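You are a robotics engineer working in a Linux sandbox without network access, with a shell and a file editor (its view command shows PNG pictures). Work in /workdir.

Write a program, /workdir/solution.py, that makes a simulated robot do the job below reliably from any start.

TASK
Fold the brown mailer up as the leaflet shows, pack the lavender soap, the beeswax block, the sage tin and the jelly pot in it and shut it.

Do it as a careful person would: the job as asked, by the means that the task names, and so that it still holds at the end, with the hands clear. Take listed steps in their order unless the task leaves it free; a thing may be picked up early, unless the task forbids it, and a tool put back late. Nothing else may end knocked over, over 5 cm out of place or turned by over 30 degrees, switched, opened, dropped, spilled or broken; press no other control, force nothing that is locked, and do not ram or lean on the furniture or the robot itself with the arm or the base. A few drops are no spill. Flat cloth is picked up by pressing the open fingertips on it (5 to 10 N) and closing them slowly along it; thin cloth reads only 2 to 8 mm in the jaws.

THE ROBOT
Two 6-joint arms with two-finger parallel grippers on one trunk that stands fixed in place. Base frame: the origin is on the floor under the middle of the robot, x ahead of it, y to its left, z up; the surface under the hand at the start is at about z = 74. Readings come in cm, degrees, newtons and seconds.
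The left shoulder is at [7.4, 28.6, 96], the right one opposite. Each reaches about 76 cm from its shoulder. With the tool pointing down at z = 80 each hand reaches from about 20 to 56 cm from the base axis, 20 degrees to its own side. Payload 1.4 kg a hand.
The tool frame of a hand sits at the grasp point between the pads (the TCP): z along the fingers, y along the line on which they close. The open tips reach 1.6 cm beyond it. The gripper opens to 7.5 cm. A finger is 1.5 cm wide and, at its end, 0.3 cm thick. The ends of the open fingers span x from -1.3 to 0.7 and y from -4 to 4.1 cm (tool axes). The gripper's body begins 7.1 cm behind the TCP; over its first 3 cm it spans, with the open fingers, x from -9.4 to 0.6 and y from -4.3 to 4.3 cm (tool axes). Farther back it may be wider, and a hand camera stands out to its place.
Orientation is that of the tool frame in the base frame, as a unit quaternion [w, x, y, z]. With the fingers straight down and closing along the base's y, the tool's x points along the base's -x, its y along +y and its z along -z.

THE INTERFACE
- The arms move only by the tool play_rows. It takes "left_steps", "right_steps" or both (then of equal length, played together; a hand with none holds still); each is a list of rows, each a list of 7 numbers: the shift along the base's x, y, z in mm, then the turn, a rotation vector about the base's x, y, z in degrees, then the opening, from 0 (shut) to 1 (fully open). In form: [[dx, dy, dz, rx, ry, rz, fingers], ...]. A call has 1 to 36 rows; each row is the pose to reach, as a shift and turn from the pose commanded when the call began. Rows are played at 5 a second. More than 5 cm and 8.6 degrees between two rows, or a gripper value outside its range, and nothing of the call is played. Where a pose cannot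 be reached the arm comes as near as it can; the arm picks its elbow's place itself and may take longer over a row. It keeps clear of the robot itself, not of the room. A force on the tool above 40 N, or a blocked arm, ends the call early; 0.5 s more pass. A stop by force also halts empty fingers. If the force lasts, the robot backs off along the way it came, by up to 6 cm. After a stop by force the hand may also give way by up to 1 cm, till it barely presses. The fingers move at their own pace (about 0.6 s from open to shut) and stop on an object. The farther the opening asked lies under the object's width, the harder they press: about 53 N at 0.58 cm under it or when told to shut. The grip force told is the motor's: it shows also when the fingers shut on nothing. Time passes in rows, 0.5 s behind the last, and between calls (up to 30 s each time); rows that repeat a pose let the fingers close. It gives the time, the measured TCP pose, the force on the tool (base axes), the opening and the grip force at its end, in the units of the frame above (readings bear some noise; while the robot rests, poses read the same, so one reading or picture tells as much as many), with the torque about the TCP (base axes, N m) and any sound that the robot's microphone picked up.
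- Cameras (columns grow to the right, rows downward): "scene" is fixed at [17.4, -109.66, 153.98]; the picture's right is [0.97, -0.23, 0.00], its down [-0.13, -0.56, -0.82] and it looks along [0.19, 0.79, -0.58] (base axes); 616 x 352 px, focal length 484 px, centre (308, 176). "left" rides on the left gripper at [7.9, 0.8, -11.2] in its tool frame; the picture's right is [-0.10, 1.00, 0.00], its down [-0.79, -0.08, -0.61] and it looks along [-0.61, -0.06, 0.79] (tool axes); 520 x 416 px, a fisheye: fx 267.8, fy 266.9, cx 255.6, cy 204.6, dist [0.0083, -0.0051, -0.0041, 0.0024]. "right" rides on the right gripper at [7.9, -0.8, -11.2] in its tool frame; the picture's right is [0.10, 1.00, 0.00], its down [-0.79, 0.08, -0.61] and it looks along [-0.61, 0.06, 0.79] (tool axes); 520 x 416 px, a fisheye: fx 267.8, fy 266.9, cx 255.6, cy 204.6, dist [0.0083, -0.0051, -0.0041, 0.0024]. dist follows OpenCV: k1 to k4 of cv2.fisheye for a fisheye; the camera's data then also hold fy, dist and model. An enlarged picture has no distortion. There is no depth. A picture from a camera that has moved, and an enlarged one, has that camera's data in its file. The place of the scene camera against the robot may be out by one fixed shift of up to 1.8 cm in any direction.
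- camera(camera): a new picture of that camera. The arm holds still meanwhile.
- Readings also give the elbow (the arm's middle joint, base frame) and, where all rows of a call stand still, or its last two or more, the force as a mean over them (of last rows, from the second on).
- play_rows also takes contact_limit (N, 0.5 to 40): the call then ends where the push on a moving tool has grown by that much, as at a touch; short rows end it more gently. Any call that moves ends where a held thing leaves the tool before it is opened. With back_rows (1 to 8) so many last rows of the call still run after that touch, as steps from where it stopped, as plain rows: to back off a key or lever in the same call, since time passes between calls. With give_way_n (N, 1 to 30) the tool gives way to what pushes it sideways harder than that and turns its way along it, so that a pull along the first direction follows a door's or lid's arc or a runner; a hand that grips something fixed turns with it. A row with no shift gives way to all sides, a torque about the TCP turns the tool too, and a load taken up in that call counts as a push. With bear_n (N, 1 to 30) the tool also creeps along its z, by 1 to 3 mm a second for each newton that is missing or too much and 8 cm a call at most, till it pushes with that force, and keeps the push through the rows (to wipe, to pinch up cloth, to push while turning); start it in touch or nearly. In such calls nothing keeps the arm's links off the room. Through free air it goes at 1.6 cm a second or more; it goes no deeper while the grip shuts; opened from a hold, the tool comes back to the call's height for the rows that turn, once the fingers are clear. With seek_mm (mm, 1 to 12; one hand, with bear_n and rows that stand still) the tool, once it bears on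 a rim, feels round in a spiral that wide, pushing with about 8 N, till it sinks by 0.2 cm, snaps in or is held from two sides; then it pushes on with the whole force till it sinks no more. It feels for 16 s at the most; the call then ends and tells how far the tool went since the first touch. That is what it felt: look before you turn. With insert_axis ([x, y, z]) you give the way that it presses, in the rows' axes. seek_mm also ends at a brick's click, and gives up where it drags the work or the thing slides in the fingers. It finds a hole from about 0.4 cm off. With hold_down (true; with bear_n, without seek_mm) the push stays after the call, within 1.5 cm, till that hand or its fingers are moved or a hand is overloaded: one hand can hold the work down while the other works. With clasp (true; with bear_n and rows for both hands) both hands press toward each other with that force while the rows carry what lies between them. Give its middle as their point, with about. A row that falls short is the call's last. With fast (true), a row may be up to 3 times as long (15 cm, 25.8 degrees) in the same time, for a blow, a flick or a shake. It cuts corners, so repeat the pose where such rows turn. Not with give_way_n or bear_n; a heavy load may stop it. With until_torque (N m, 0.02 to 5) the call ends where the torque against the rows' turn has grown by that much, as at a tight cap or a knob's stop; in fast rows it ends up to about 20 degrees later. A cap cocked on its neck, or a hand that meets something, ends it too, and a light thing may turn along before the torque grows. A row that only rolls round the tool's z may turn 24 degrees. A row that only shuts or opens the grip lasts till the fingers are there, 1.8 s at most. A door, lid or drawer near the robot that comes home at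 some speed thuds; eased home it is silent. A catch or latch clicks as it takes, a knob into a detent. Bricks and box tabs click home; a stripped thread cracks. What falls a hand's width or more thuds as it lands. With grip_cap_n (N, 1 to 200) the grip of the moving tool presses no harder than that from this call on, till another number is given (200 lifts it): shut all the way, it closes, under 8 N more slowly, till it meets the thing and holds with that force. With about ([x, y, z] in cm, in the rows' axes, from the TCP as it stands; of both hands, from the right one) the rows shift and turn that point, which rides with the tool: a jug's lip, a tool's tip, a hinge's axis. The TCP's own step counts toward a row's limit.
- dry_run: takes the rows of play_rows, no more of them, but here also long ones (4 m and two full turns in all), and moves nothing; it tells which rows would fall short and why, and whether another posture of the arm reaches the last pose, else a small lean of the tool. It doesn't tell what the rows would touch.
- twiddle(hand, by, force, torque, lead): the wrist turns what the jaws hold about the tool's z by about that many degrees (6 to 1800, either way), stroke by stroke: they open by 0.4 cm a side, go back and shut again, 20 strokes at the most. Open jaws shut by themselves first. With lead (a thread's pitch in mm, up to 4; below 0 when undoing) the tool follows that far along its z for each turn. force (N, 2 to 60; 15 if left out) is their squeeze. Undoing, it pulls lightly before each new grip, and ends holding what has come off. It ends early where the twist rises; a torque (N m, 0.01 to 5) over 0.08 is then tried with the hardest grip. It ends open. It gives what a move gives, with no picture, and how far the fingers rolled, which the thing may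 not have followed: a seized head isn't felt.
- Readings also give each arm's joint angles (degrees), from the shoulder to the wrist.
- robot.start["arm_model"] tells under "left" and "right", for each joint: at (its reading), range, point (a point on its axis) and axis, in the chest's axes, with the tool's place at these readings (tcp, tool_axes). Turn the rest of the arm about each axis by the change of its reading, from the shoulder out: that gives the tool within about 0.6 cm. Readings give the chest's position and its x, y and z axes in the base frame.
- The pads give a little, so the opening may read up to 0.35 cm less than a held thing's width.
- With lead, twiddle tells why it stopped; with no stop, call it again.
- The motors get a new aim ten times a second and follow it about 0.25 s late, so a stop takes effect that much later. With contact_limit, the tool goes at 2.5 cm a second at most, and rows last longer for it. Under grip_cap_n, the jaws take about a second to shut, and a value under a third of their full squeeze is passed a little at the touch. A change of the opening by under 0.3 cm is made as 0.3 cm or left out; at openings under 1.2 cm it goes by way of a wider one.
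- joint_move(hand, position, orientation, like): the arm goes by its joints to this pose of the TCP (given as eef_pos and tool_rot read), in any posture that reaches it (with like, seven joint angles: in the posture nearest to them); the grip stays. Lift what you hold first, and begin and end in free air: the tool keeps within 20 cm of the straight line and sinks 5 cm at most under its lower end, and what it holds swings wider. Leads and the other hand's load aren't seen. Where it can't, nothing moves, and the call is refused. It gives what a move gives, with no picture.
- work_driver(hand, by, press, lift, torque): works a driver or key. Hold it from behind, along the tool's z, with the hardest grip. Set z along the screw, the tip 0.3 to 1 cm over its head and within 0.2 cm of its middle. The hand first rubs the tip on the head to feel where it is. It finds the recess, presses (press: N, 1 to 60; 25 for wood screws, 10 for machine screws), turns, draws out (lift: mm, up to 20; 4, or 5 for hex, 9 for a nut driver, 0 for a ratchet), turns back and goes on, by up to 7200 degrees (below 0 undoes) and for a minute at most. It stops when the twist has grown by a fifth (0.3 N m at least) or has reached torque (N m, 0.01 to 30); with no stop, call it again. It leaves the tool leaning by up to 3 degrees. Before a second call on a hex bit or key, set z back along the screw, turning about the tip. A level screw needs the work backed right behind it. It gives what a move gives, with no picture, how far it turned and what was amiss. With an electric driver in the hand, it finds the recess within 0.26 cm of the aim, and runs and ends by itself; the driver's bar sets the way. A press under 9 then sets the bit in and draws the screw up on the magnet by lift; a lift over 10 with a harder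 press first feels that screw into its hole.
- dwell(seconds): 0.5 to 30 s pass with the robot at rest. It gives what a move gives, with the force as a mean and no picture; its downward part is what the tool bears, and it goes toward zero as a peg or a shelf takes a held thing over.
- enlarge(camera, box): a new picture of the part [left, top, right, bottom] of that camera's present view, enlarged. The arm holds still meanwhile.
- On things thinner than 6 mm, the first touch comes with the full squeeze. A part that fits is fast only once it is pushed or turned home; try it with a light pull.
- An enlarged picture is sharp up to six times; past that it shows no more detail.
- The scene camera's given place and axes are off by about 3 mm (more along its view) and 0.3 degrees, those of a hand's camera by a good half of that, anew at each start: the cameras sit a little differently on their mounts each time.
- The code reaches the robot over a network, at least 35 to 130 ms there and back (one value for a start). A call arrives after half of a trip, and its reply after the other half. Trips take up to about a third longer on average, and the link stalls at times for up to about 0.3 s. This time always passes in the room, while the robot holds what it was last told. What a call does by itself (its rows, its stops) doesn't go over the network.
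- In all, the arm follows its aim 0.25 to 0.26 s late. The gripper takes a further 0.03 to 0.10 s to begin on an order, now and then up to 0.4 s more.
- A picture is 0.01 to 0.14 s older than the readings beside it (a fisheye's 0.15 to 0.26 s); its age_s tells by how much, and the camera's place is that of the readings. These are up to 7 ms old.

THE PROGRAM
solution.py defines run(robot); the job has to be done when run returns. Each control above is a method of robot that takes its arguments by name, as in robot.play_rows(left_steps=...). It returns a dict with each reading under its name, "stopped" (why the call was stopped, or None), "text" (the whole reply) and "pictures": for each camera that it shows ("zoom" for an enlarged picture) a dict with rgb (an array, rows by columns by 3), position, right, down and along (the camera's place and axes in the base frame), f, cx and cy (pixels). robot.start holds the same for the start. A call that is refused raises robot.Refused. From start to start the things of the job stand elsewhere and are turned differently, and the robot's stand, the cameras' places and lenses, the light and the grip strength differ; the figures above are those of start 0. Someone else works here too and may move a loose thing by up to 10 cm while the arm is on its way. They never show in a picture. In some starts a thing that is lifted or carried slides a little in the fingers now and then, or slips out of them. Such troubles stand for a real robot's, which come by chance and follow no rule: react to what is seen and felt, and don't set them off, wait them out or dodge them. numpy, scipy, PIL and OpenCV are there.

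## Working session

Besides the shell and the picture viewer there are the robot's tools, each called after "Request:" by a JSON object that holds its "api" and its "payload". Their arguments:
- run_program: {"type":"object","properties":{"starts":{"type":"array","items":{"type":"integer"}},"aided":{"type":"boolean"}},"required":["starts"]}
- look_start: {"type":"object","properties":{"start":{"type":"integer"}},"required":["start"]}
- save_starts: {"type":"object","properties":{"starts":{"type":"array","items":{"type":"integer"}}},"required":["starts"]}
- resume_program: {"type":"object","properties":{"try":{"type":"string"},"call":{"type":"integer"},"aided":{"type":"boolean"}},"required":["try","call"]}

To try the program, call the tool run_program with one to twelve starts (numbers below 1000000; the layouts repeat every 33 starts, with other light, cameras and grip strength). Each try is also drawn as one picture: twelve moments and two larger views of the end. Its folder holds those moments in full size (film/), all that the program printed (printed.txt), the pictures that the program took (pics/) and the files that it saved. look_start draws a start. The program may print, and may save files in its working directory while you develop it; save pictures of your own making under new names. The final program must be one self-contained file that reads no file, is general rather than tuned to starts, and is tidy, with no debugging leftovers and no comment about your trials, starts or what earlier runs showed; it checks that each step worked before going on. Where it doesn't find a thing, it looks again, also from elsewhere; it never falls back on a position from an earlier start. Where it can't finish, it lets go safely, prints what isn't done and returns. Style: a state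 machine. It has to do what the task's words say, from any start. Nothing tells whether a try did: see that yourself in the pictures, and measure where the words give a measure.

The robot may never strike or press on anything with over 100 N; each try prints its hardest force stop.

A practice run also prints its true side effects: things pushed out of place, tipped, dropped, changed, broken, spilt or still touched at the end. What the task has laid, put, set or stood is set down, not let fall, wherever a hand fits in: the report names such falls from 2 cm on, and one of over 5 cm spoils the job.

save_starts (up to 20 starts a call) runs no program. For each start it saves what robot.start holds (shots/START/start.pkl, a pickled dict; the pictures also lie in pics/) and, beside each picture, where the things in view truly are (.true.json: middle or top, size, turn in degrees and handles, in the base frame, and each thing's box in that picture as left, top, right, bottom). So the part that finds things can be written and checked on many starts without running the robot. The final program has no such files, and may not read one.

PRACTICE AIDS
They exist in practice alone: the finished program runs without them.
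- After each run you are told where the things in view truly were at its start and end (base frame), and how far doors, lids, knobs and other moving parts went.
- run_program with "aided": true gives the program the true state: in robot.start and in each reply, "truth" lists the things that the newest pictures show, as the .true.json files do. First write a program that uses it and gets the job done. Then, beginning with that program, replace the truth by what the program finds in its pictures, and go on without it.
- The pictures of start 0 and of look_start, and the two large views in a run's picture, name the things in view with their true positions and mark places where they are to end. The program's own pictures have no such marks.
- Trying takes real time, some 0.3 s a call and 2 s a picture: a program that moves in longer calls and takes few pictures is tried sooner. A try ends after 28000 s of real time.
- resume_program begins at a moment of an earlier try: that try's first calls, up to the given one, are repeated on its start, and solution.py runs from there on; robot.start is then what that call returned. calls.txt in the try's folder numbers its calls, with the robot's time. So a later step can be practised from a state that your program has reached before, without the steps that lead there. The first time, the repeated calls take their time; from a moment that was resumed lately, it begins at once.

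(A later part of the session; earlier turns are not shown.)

```bash
cd /workdir/dev && sed -n 330,520p src/j_fold.py
```

```text
        """Pinches the tuck flap and turns it towards the tray; gives the hand that did."""
        course = self.prepare([(partial(self.plan_tuck, side, to), self.side_spots(OTHER[side])) for to in (90, 80) for side in self.free_first()])
        first, lid, to = self.belief.angles, course.lid, course.to
        self.seize(course)
        self.twist(course, [{'lid': first['lid'] + min(2 * s, 1) * (lid - first['lid']), 'tuck': first['tuck'] + s * (to - first['tuck'])}
                            for s in np.linspace(0, 1, 8)])
        self.robot.dwell(seconds=15)
        self.twist(course, [{'lid': lid, 'tuck': 0.8 * to}, {'tuck': 0.55 * to}])
        self.release(course.side)
        self.belief.expect('tuck', self.creased('tuck', to, True), 6)
        self.belief.loosen(['lid'], 3)
        return course.side

    def plan_reopen(self, side):
        def station(lid, force=0.0, off=0.0):
            angles = {**self.belief.angles, 'lid': lid}
            edge = spot_on(angles, 'tuck', (29.85, 2 * SIGN[side]))[0]
            poses = touching(edge - off * X, X, UPRIGHT) @ pose(p=1.5 * Z)
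            return Station(poses, 0, force * X, {'lid': lid}, ['tuck'], 4 * (UPRIGHT[:, 0, 2] - 0.55) ** 2 + UPRIGHT[:, 0, 0] ** 2)

        lid = self.belief.angles['lid']
        return self.plan_rigid(side, [station(lid, off=2.5)] + [station(a, 2.5) for a in stages(lid, -28, 15)] + [station(5, off=2.5)])

    def reopen(self):
        """Pushes a lid that hangs over the tray back by the edge of its tuck flap; gives the hand that did."""
        course = self.prepare([(partial(self.plan_reopen, side), self.side_spots(OTHER[side])) for side in self.free_first()])
        self.shove(course.side, course.ways[1:-1])
        self.robot.dwell(seconds=10)
        self.shove(course.side, course.ways[-1:])
        self.belief.expect('lid', 0, 9)
        return course.side

    def straddling(self, side, lid, tuck, gape=0.0, bite=BITE, narrowest=0.0):
        """Open fingers across the ridge between lid and tuck flap: one at a point of the flap, the other gape cm above the lid."""
        folds = {'lid': lid, 'tuck': tuck}
        angles = {**self.belief.angles, **folds}
        low, (high, downwards) = apply(panel_poses(angles)['tuck'], bite), spot_on(angles, 'lid', (20.5, 0))
        levers = np.array([[lever(angles, crease, low, axis) for axis in (X, Z)] for crease in folds])
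        push = np.linalg.solve(levers, [self.spring(crease, angle) for crease, angle in folds.items()]) @ (X, Z)
        if gape < 0.5:
            push = 2.6 * downwards + np.interp(lid, (35, 65), (4.5, 3)) * np.cross(downwards, Y)
        lean = max(lid + tuck / 2 - 92, np.interp(tuck, (50, 116), (20, 1)))
        width = np.clip(((low - high) @ downwards + gape) / (turn(Y, -lean)[:, 0] @ -downwards), narrowest, OPEN)
        poses = [pad(low + v * SIGN[side] * Y, turn(Y, -lean) @ turn(X, tilt * SIGN[side]) @ -Z, back * Y, X, width) for v, tilt, back in STRADDLES]
        return Station(poses, width, push, folds, ('lid', 'tuck'))

    def lid_pressing(self, side, lid, lean, width, force):
        folds = {'lid': lid, 'tuck': 180 - lid}
        high = spot_on({**self.belief.angles, **folds}, 'lid', (20.7, 0))[0]
        poses = [pad(high + v * SIGN[side] * Y, turn(Y, -lean) @ turn(X, tilt * SIGN[side]) @ -Z, back * Y, -X, width) for v, tilt, back in STRADDLES]
        return Station(poses, width, -force * Z, folds, ('lid', 'tuck'))

    def plan_shut(self, side):
        lid, tuck = self.belief.angles['lid'], self.belief.angles['tuck']
        marks = [(lid + s ** 0.7 * (25 - lid), tuck + s * (112 - tuck), 1.5 - 0.9 * s ** 4) for s in np.linspace(0.2, 1, 5)]
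        marks += [(a, 117, 0) for a in (29, 38, 46, 53, 59, 65, 71)]
        before = [self.straddling(side, lid, tuck, 1.5) for _ in range(2)]
        for station, off in zip(before, (4.0, 0.8)):
            station.poses, station.push = shifted(station.poses, off * Z), 0 * Z
        pressing = [self.lid_pressing(side, *mark) for mark in ((77, 14, 5.7, 5), (84, 0, 6.3, 6), (92, 0, 6.3, 9), (72, 0, 6.3, 0))]
        course = self.plan_rigid(side, before + [self.straddling(side, *mark) for mark in marks] + pressing)
        course.marks = marks
        return course

    def post_watcher(self, course):
        """The idle hand goes to where it sees the tuck flap from the front and the side."""
        side = OTHER[course.side]
        sight = unit([0.55, -0.65 * SIGN[side], -0.5])
        station = Station(viewing(np.array([-3, 2 * SIGN[side], 11]), 29), dislike=8 * (1 - ATTITUDES @ SIGHT @ sight))
        self.approach(self.plan_rigid(side, [station], others=self.swept(course), cloud=self.wake(course)))

    def steer(self, course, lid, tuck, gape):
        """Moves the straddling hand, with the card where it lies on the fingers, towards these folds; the other hand sees what came of it."""
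        side, poses = course.side, panel_poses(self.belief.angles)
        low, high = sorted(apply(self.here(side), [(0, s * self.arms[side].width / 2, TIP) for s in (-1, 1)]), key=lambda tip: tip[0])
        bite = np.clip(apply(inverse(poses['tuck']), low), (26.9, 0, -0.6), (28.9, 0, 0.6)) if course.touching else BITE
        if not gape:
            course.lead = poses['lid'][:3, 2] * (poses['lid'][:3, 2] @ course.lead)
            lid = min(lid, np.degrees(np.arccos((bite[0] - 24) / 12)))
            if course.touching == 2:
                gape = np.clip(-apply(inverse(poses['lid']), high)[2] - 0.1, -0.7, 0.4)
            course.touching = 2
        else:
            course.touching = 1
        # The wings may stop a flap that is folded under; closing the fingers further would then squeeze the ridge out of them.
        narrowest = self.arms[side].grip * (course.touching == 2 and self.belief.angles['tuck'] > 110)
        way = self.straddling(side, lid, tuck, gape, bite, narrowest).way(course.picks[0])
        self.shove(side, [Way(shifted(way.T, course.lead), way.grip, way.push)], speed=0.8)
        course.lead = np.clip(course.lead + 0.7 * (apply(way.T, TIP * Z) - self.tip(side)) * (1, 0, 1), -1.8, 1.8)
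        self.belief.expect('lid', lid, 7)
        self.belief.expect('tuck', tuck, 9)
        self.belief.nudged(0.5, 1.5)
        self.digest(self.shoot(OTHER[side]))
        self.digest(self.shoot(side))

    def lead_lid(self, course):
        """Leads the lid down with its flap folded under; tells whether the two followed the hand."""
        for lid, tuck, gape in course.marks:
            for least in (109, 109, 100):
                self.steer(course, lid, tuck, gape)
                angles = self.belief.angles
                if tuck < 110 or (angles['lid'] > lid - 17 and (lid > 62 or angles['tuck'] > least)):
                    break
            else:
                return False
        return True

    def leave_lid(self, side):
        """The open hand rises above where the lid can spring back to."""
        self.grip(side, OPEN)
        self.reach_for(side, shifted(self.meant(side), (21 - self.tip(side)[2]) * Z))
        self.busy.discard(side)
        self.belief.nudged(1.0, 3)

    def shut_lid(self):
        """One open hand folds the tuck flap under, leads it in behind the front wall and presses the lid home."""
        self.let_go()
        course = min((self.plan_shut(side) for side in SIDES), key=lambda course: course.cost)
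        side = course.side
        self.post_watcher(course)
        self.belief.loosen(['lid', 'tuck'], 2)
        self.approach(course)
        planned, course = course, self.plan_shut(side)
        course.picks, course.lead, course.touching = planned.picks, 0 * Z, 0
        self.go({side: course.stations[1].way(course.picks[0])}, speed=1.2)
        self.settle([side], 0.25, 2)
        self.busy.add(side)
        if not self.lead_lid(course):
            self.leave_lid(side)
            self.belief.expect('lid', 0.6 * self.belief.angles['lid'], 8)
            self.belief.expect('tuck', 72, 8)
            raise Trouble('the lid does not come down with its flap folded under')
        *pressing, above = [station.way(course.picks[0]) for station in course.stations[-4:]]
        self.shove(side, pressing, speed=0.6)
        self.robot.dwell(seconds=30)
        home = self.tip(side)[2] < RIM + 0.8
        self.shove(side, [Way(pressing[-1].T), above], speed=0.6)
        self.leave_lid(side)
        self.belief.expect('tuck', *((90, 2) if home else (80, 15)))
        self.belief.expect('lid', *((90, 5) if home else (55, 20)))
        return side

    def press_lid(self):
        self.retire('right')
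        self.press('left', (-2.5, 0, RIM), UPRIGHT, 12, 30, ['lid'])
        self.belief.expect('lid', 90, 5)
        return 'left'
```

```bash
cd /workdir/dev && cat src/l_job.py; cat b.sh s.sh; tail -c 600 ../solution.py
```

```text
# ---------------------------------------------------------------- the job

HALF_UP = 55
TRIES = dict(survey=9, turn=6, clear=12, back_wall=16, front_wall=9, ears=12, side_walls=22, wings=10, pack=16, tuck=4, shut=9)


def wing_touch(side, holds):
    return Touch(side, 'wing' + SUFFIX[side], (19.8, 11.4 * SIGN[side]), holds, sidelong=True)


class Job(Packer):
    """The states of the job. Each does one step towards its goal, measures what came of it and names the next state."""

    def __init__(self, robot):
        super().__init__(robot)
        self.overview, self.roles, self.parked = [], {}, {}
        self.nudges = []

    def look_round(self, points):
        return [self.overlook(side, (x, y * SIGN[side], TABLE), 36) for x, y in points for side in SIDES]

    def find_goods(self):
        for points in (SURVEY, WIDER_SURVEY):
            if any(thing.pose is None for thing in self.things):
                self.let_go()
                self.locate_goods(self.look_round(points))
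                for thing in self.things:
                    # The tray's shade hides colours: what slipped out above the tray and is not beside it lies inside.
                    thing.pose = thing.fallen if thing.pose is None else thing.pose
                self.mind()
        missing = [thing.name for thing in self.things if thing.pose is None]
        if missing:
            raise Trouble('not found: ' + ', '.join(missing))

    def gauge(self, side, name):
        """Measures a fold that was just bent."""
        self.glance(side)
        angle = self.inspect(side, name)
        self.most[name] = ELASTIC + angle / KEPT if angle > 3 else 0.0

    def crease(self, name, touches, to, dwell, **options):
        """Folds a crease far over so that it stays, each time a little farther."""
        side = self.bend(name, touches, to + min(4 * self.attempts[name], 10), dwell, **options)
        self.attempts[name] += 1
        for ear in NAMES:
            if ear.startswith(name + 'ear'):
                self.belief.expect(ear, -6, 12)
        return side

    def wall_touches(self, wall, sides):
        """The ways to push a wall inwards while the mailer is held at its side. The lid bends if it is pushed hard far from its crease."""
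        holds = [(side, self.side_spots(OTHER[side])) for side in sides]
        if wall == 'back':
            places = (('lid', 17), ('lid', 19.5)) if self.belief.angles[wall] < HALF_UP else (('lid', 14.7), ('back', 11.2))
            return [Touch(side, panel, (u, 8.2 * SIGN[side]), spots, sidelong=True) for panel, u in places for side, spots in holds]
        return [Touch(side, 'front', (-10.35, (5.5 if spots is FLOOR_SPOTS else -3) * SIGN[side]), spots) for side, spots in holds]

    def keep_on_bench(self, shift=2.0, degrees=7, bench=BENCH):
        """Takes the mailer to the bench if it lies farther off than this."""
        with contextlib.suppress(NoRoom):
            for slack in (1, 1.3, 1.6):
                if np.greater(gap(self.belief.box, bench), (slack * shift, slack * degrees)).any():
                    self.haul(bench)

    def survey(self):
        shots = self.look_round(SURVEY)
        if not self.locate_mailer(shots[:2], 20, 180) and not self.locate_mailer(shots + self.look_round(WIDER_SURVEY), 20, 180):
            raise Trouble('not found: the mailer')
        if not self.overview:
            self.far_end = self.mailer()[:, 0].max()
        self.overview, self.things = shots, make_things()
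        self.locate_goods(shots)
        self.mind()
        self.find_goods()
        return 'turn' if abs(yaw_of(self.belief.box)) > 38 else 'clear'

    def turn(self):
        """Turns a blank that lies crosswise till its lid points away from the robot."""
        yaw = yaw_of(self.belief.box)
        self.swivel(np.sign(yaw) * max(abs(yaw) - 100, 5))
        return 'survey'

    def hindrances(self, role, side, things):
        """What it costs a hand to pry the back wall off the table or to push it on, and which of these goods are in its way."""
        def cost(goods):
            self.mind(only=goods)
            if role == 'pry':
                return max(self.plan_flick(side, ['backear' + SUFFIX[side]], *EAR_FLICK).cost, self.plan_pry(side).cost)
            return self.plan_push(wing_touch(side, []), 'back', stages(16, 110, 30), 4).cost + 0.15 * (side != self.roles['pry'])

        free = cost([])
        things = [thing for thing in things if cost([thing]) > free + 0.3]
        self.mind()
        return free + 0.2 * len(things), things

    def elbow_room(self, place):
        """How far a place is from the way of the mailer to the bench, and from the hands there."""
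        stops = [blend(self.belief.box, FAR_BENCH, s) for s in np.linspace(0, 1, 7)] + [BENCH]
        swept = [apply(inverse(stop), place) for stop in stops]
        room = [beyond(point, -half, half) + 3.5 - i / 2 for i, point in enumerate(swept) for half in np.array([(12.5, 15.3), (6.3, 23.2)])]
        return min(room + [beyond(point, *corners) for point in swept[-2:] for corners in (((-2, -25), (5, 25)), ((-16, -18), (13, 18)))])

    def parking_places(self, thing, count=5):
        """Places (mailer frame) on the bare table that are out of the way."""
        s, places = np.sign(thing.pose[1, 3] - self.belief.box[1, 3]), []
        others = [other.pose[:3, 3] for other in self.things if other is not thing and other.pose is not None] + [0 * Z]
        for place in np.array([(x, y * s, TABLE) for x in range(27, 61, 3) for y in range(30, 55, 3)]):
            ring = place + np.vstack([circle(5), circle(12)])
            bare = np.max([sample(view.bare, view.project(apply(inverse(camera), ring))[None])[0] for view, camera in map(self.sight, self.overview)], axis=0)
            near = min(beyond(apply(inverse(self.belief.box), place) * (1, SIGN[side], 1), (4, 10), (27, 29)) for side in self.roles.values())
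            if bare.mean() > 0.9 and cdist([place], others).min() > 9.5 and self.elbow_room(place) > 6 and near > 4:
                places.append(place)
        if not places:
            raise NoRoom(f'there is no free place for the {thing.name}')
        places.sort(key=lambda place: np.hypot(place[0] - 42, place[1] - 33 * s) + 0.3 * np.linalg.norm(place - thing.pose[:3, 3]))
        return [inverse(self.belief.box) @ flat_pose(x, y, np.degrees(np.arctan2(y - 30 * s, x - 6))) for x, y, _ in places[:count]]

    def in_the_way(self):
        """Shares the first steps out between the hands; gives the goods that have to be set aside."""
        loose = [thing for thing in self.things if thing.pose is not self.parked.get(thing.name)]
        blocking = [thing for thing in loose if self.elbow_room(thing.pose[:3, 3]) < 5]
        for role in ('pry', 'push'):
            plans = {side: self.hindrances(role, side, [thing for thing in loose if thing not in blocking])
                     for side in SIDES if self.roles.get(role, side) == side}
            self.roles[role] = min(plans, key=lambda side: plans[side][0])
            blocking += plans[self.roles[role]][1]
        return blocking

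    def clear(self):
        """Sets aside the goods that lie where the mailer or the hands must go."""
        if not self.carried:
            self.find_goods()
            thing = max(self.in_the_way(), key=lambda thing: abs(thing.pose[1, 3]), default=None)
            if not thing:
                return 'back_wall'
            try:
                self.take_up(thing, self.parking_places(thing))
            except NoRoom:
                self.parked[thing.name] = thing.pose
                self.mind()
                return 'clear'
        thing = self.carried
        self.set_down(self.parking_places(thing))
        self.parked[thing.name] = thing.pose
        return 'clear'

    def stands(self, wall):
        """Whether a wall stands upright enough; a little less will do after each attempt."""
        return self.belief.angles[wall] > 86 - 2.5 * self.attempts[wall]

    def back_wall(self):
        back = self.belief.angles['back']
        side = self.roles['pry' if back < 12 else 'push']
        ear = 'backear' + SUFFIX[side]
        if back < 12 and self.belief.angles[ear] < 6:
            self.flick(side, [ear], *EAR_FLICK)
            self.gauge(side, ear)
            return 'back_wall'
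        if back < 12:
            self.pry(side)
        elif back < 30:
            self.bend('back', [wing_touch(side, FLOOR_SPOTS)], 85, 5, off=4, force=28)
            self.attempts['back'] = 0
        elif not self.stands('back'):
            push, to, dwell = (self.bend, 126, 5) if back < HALF_UP else (self.crease, 146, 60)
            try:
                side = push('back', self.wall_touches('back', (side, OTHER[side])), to, dwell, off=3, force=28)
            except NoRoom:
                self.haul(blend(self.belief.box, BENCH, 0.45))
                return 'back_wall'
        else:
            return 'front_wall'
        self.belief.loosen([ear, 'wing' + SUFFIX[side]], 6)
        self.belief.loosen(['lid'], 3)
        self.gauge(side, 'back')
        return 'back_wall'

    def front_wall(self):
        if self.belief.angles['front'] < HALF_UP - 4 * self.attempts['scoop']:
            self.keep_on_bench(1.7, 7, FAR_BENCH)
            side = min(SIDES, key=lambda side: self.plan_drape(side)[0].cost + 0.3 * (side == self.roles['push']))
            self.scoop_front(side)
        elif not self.stands('front'):
            self.keep_on_bench()
            side = self.crease('front', self.wall_touches('front', self.free_first()), 149, 60, force=28)
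        else:
            return 'ears'
        self.gauge(side, 'front')
        return 'front_wall'

    def ears(self):
        self.keep_on_bench()
        for side, (wall, u) in itertools.product(self.free_first(), (('front', -8.4), ('back', 8.6))):
            ear = wall + 'ear' + SUFFIX[side]
            if self.belief.doubts[ear] > 4:
                self.inspect(self.free_first()[0], ear)
            if self.belief.angles[ear] < 76:
                flared = 5.7 * np.sin(np.radians(max(self.belief.doubts[ear] - self.belief.angles[ear], 0)))
                self.crease(ear, [Touch(side, ear, (u, 13.5 * SIGN[side]), FLOOR_SPOTS)], 148, 15, off=1.6 + flared, force=24)
                self.belief.loosen([wall], 6)
                self.gauge(side, ear)
                return 'ears'
        return 'side_walls'

    def steepest(self, wall):
        """The greatest angle of a wall at which a side flap gets past it, and past the wing of the lid."""
        return 90.5 - 0.45 * self.belief.angles['lid'] if wall == 'back' and not self.locked else 180

    def askew(self, wall):
        count = self.nudges.count(wall)
        return count < 3 and not min(85 - count, self.steepest(wall) - 5) < self.belief.angles[wall] < self.steepest(wall)

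    def nudge(self, wall, sides):
        """Sets a wall upright. It stays where it is put, up to the angle that it was creased for."""
        self.nudges.append(wall)
        touches, limit = self.wall_touches(wall, sides), self.steepest(wall)
        if self.belief.angles[wall] > limit:
            touches = [Touch(side, 'lid', (15, 3 * SIGN[side]), self.side_spots(OTHER[side])) for side in sides]
        slack = max(rest_of(self.most[wall]), self.belief.angles[wall]) < limit
        side = self.bend(wall, touches, 98 if slack else limit - 3, force=26)
        self.glance(side)
        self.inspect(side, wall)

    def side_walls(self):
        sides = [side for side in self.free_first() if side not in self.locked]
        if not sides:
            return 'wings'
        angles = self.belief.angles
        side = max(sides, key=lambda side: angles['outer' + SUFFIX[side]] > 22)
        outer = 'outer' + SUFFIX[side]
        askew = [wall for wall in WALLS if self.askew(wall)]
        if angles[outer] < 22:
            self.flick(side, flap_of(side), *FLAP_FLICK)
            self.gauge(side, outer)
        elif askew:
            self.nudge(askew[0], (side, OTHER[side]))
        else:
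            self.nudges.clear()
            clicks = self.clicks
            self.roll(side)
            if self.clicks > clicks or not self.sprang_open(side):
                self.press_home(side)
            if self.clicks > clicks:
                self.locked.add(side)
                self.belief.fix(wall_of(side) + list(WALLS) * (len(self.locked) - 1), 90)
        return 'side_walls'

    def wings(self):
        if max(self.belief.angles['wingL'], self.belief.angles['wingR']) < 40:
            self.keep_on_bench(1.2, 4)
        for side in self.free_first():
            wing = 'wing' + SUFFIX[side]
            if self.belief.angles[wing] < 40:
                self.turn_wing(side)
            elif self.belief.angles[wing] < 80:
                side = self.crease(wing, [Touch(hand, wing, (18.6, 12.8 * SIGN[side]), FLOOR_SPOTS) for hand in (side, OTHER[side])], 142, 15)
            else:
                continue
            self.belief.loosen(['lid'], 3)
            self.gauge(side, wing)
            return 'wings'
        return 'pack'

    def packed(self, thing):
        return thing.pose is not None and over_floor(apply(inverse(self.belief.box), thing.pose[:3, 3]))

    def towards_slot(self, step, thing):
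        """A thing goes straight to its place in the tray, or by way of one where it can be grasped better."""
        try:
            step([slot_of(thing)])
        except NoRoom:
            step(self.parking_places(thing))

    def pack(self):
        if not self.carried:
            self.find_goods()
            loose = [thing for thing in self.things if not self.packed(thing)]
            if not loose:
                return 'tuck'
            try:
                self.towards_slot(partial(self.take_up, loose[0]), loose[0])
            except NoRoom:
                self.draw_near(loose[0])
                return 'pack'
        self.towards_slot(self.set_down, self.carried)
        return 'pack'

    def tuck(self):
        if self.belief.angles['tuck'] > 35:
            return 'shut'
        self.keep_on_bench(1.5, 6)
        self.gauge(self.turn_tuck(), 'tuck')
        return 'tuck'

    def shut(self):
        lid = self.belief.angles['lid']
        if self.attempts['lid'] and lid > max(88.5 - 2 * self.attempts['lid'], 85):
            return 'done'
        if lid > 66:
            self.attempts['lid'] += 1
            side = self.press_lid()
        elif lid > 18:
            side = self.reopen()
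        else:
            self.keep_on_bench(1.5, 6)
            side = self.shut_lid()
        if self.inspect(side, 'lid') < 66:
            self.inspect(side, 'tuck')
        return 'shut'

    def put_back(self):
        if self.carried:
            self.set_down(self.parking_places(self.carried))

    def loosen_hands(self):
        """Stops pushing, lets go of the mailer and draws both hands clear; what is carried stays in the fingers."""
        self.holder = None
        for side in sorted(SIDES, key=lambda side: -self.arms[side].push[2]):
            if side != self.carrier:
                self.anchor(side)
                if self.arms[side].width > 0.1 and (side in self.busy or not self.arms[side].grip):
                    self.grip(side, min(self.arms[side].width + 2.5, OPEN), grip_cap_n=200)
                T, tip = self.meant(side), self.tip(side)
                inside = beyond(tip, -FLOOR_HALF, FLOOR_HALF) < 1 and tip[2] < 8 and T[2, 2] < -0.6
                self.reach_for(side, shifted(T, (11 - tip[2]) * Z) if inside else shifted(drawn_back(T, 7), Z))
        self.busy &= {self.carrier}
        for side in SIDES:
            self.retire(side)

    def recover(self):
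        if self.carried:
            self.check_grip()
        self.loosen_hands()
        if self.overview:
            self.belief.loosen(self.working, 35)
            self.doubt()
            shots = [self.overlook(side, self.belief.box[:3, 3], 36, 25) for side in SIDES if side != self.carrier]
            if not any(self.locate_mailer(shots, *reach) for reach in ((0, 0), (10, 30), (20, 180))):
                raise Trouble('not found: the mailer')

    def work(self):
        state, tries, upsets = 'survey', dict.fromkeys(TRIES, 0), 0
        while state != 'done' and tries[state] < TRIES[state] and upsets < 5:
            try:
                if upsets:
                    self.recover()
                tries[state], upsets = tries[state] + 1, 0
                state = getattr(self, state)()
            except (Trouble, self.robot.Refused) as trouble:
                print(f'{state}: {trouble}')
                upsets += 1
        for step in (self.put_back, self.loosen_hands):
            with contextlib.suppress(Trouble, self.robot.Refused):
                step()
        if state != 'done':
            print('Not done:', ', '.join(list(TRIES)[list(TRIES).index(state):]))


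def run(robot):
    Job(robot).work()
#!/bin/bash
# brief of the newest (or given) run: b.sh [run] [tail]
n=${1:-$(ls /workdir/runs | sed "s/_.*//" | sort -n | tail -1)}; n=$(printf %03d $((10#$n)))
for d in $(ls -d /workdir/runs/${n}_* | sort -V); do echo "== ${d##*/}"; cat $d/brief.txt 2>/dev/null | tail -n ${2:-60} | cut -c1-260; grep -A12 Traceback $d/printed.txt | tail -n 6; done
#!/bin/bash
# detailed trace: s.sh run start from to
awk -v a=$3 -v b=$4 '{ if (match($0,/#[0-9]+/)) n=substr($0,RSTART+1,RLENGTH-1)+0; if (n>=a && n<=b && $1!="STATE") print }' /workdir/runs/$(printf %03d $((10#$1)))_start$2/say.txt | cut -c1-${5:-200} | head -70
       b = resume(robot, Job); first = b.state; b.survey = lambda: first
        for x in b.robot.last.get('truth', []): TRUE[x['name']] = x
        summary(b)
    else: b = Job(Log(robot))
    try: b.work()
    except Stop: pass
    brief('END #%d cpu %.0f real %.0f' % (b.robot.n, time.process_time(), time.time() - t))


_lead_lid = Job.lead_lid
def forced(self, course):
    if getattr(self, 'was_forced', False): return _lead_lid(self, course)
    self.was_forced = True; course.marks = course.marks[:(6, 8, 10)[self.robot.n % 3]]; _lead_lid(self, course)
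    return False
Job.lead_lid = forced
```

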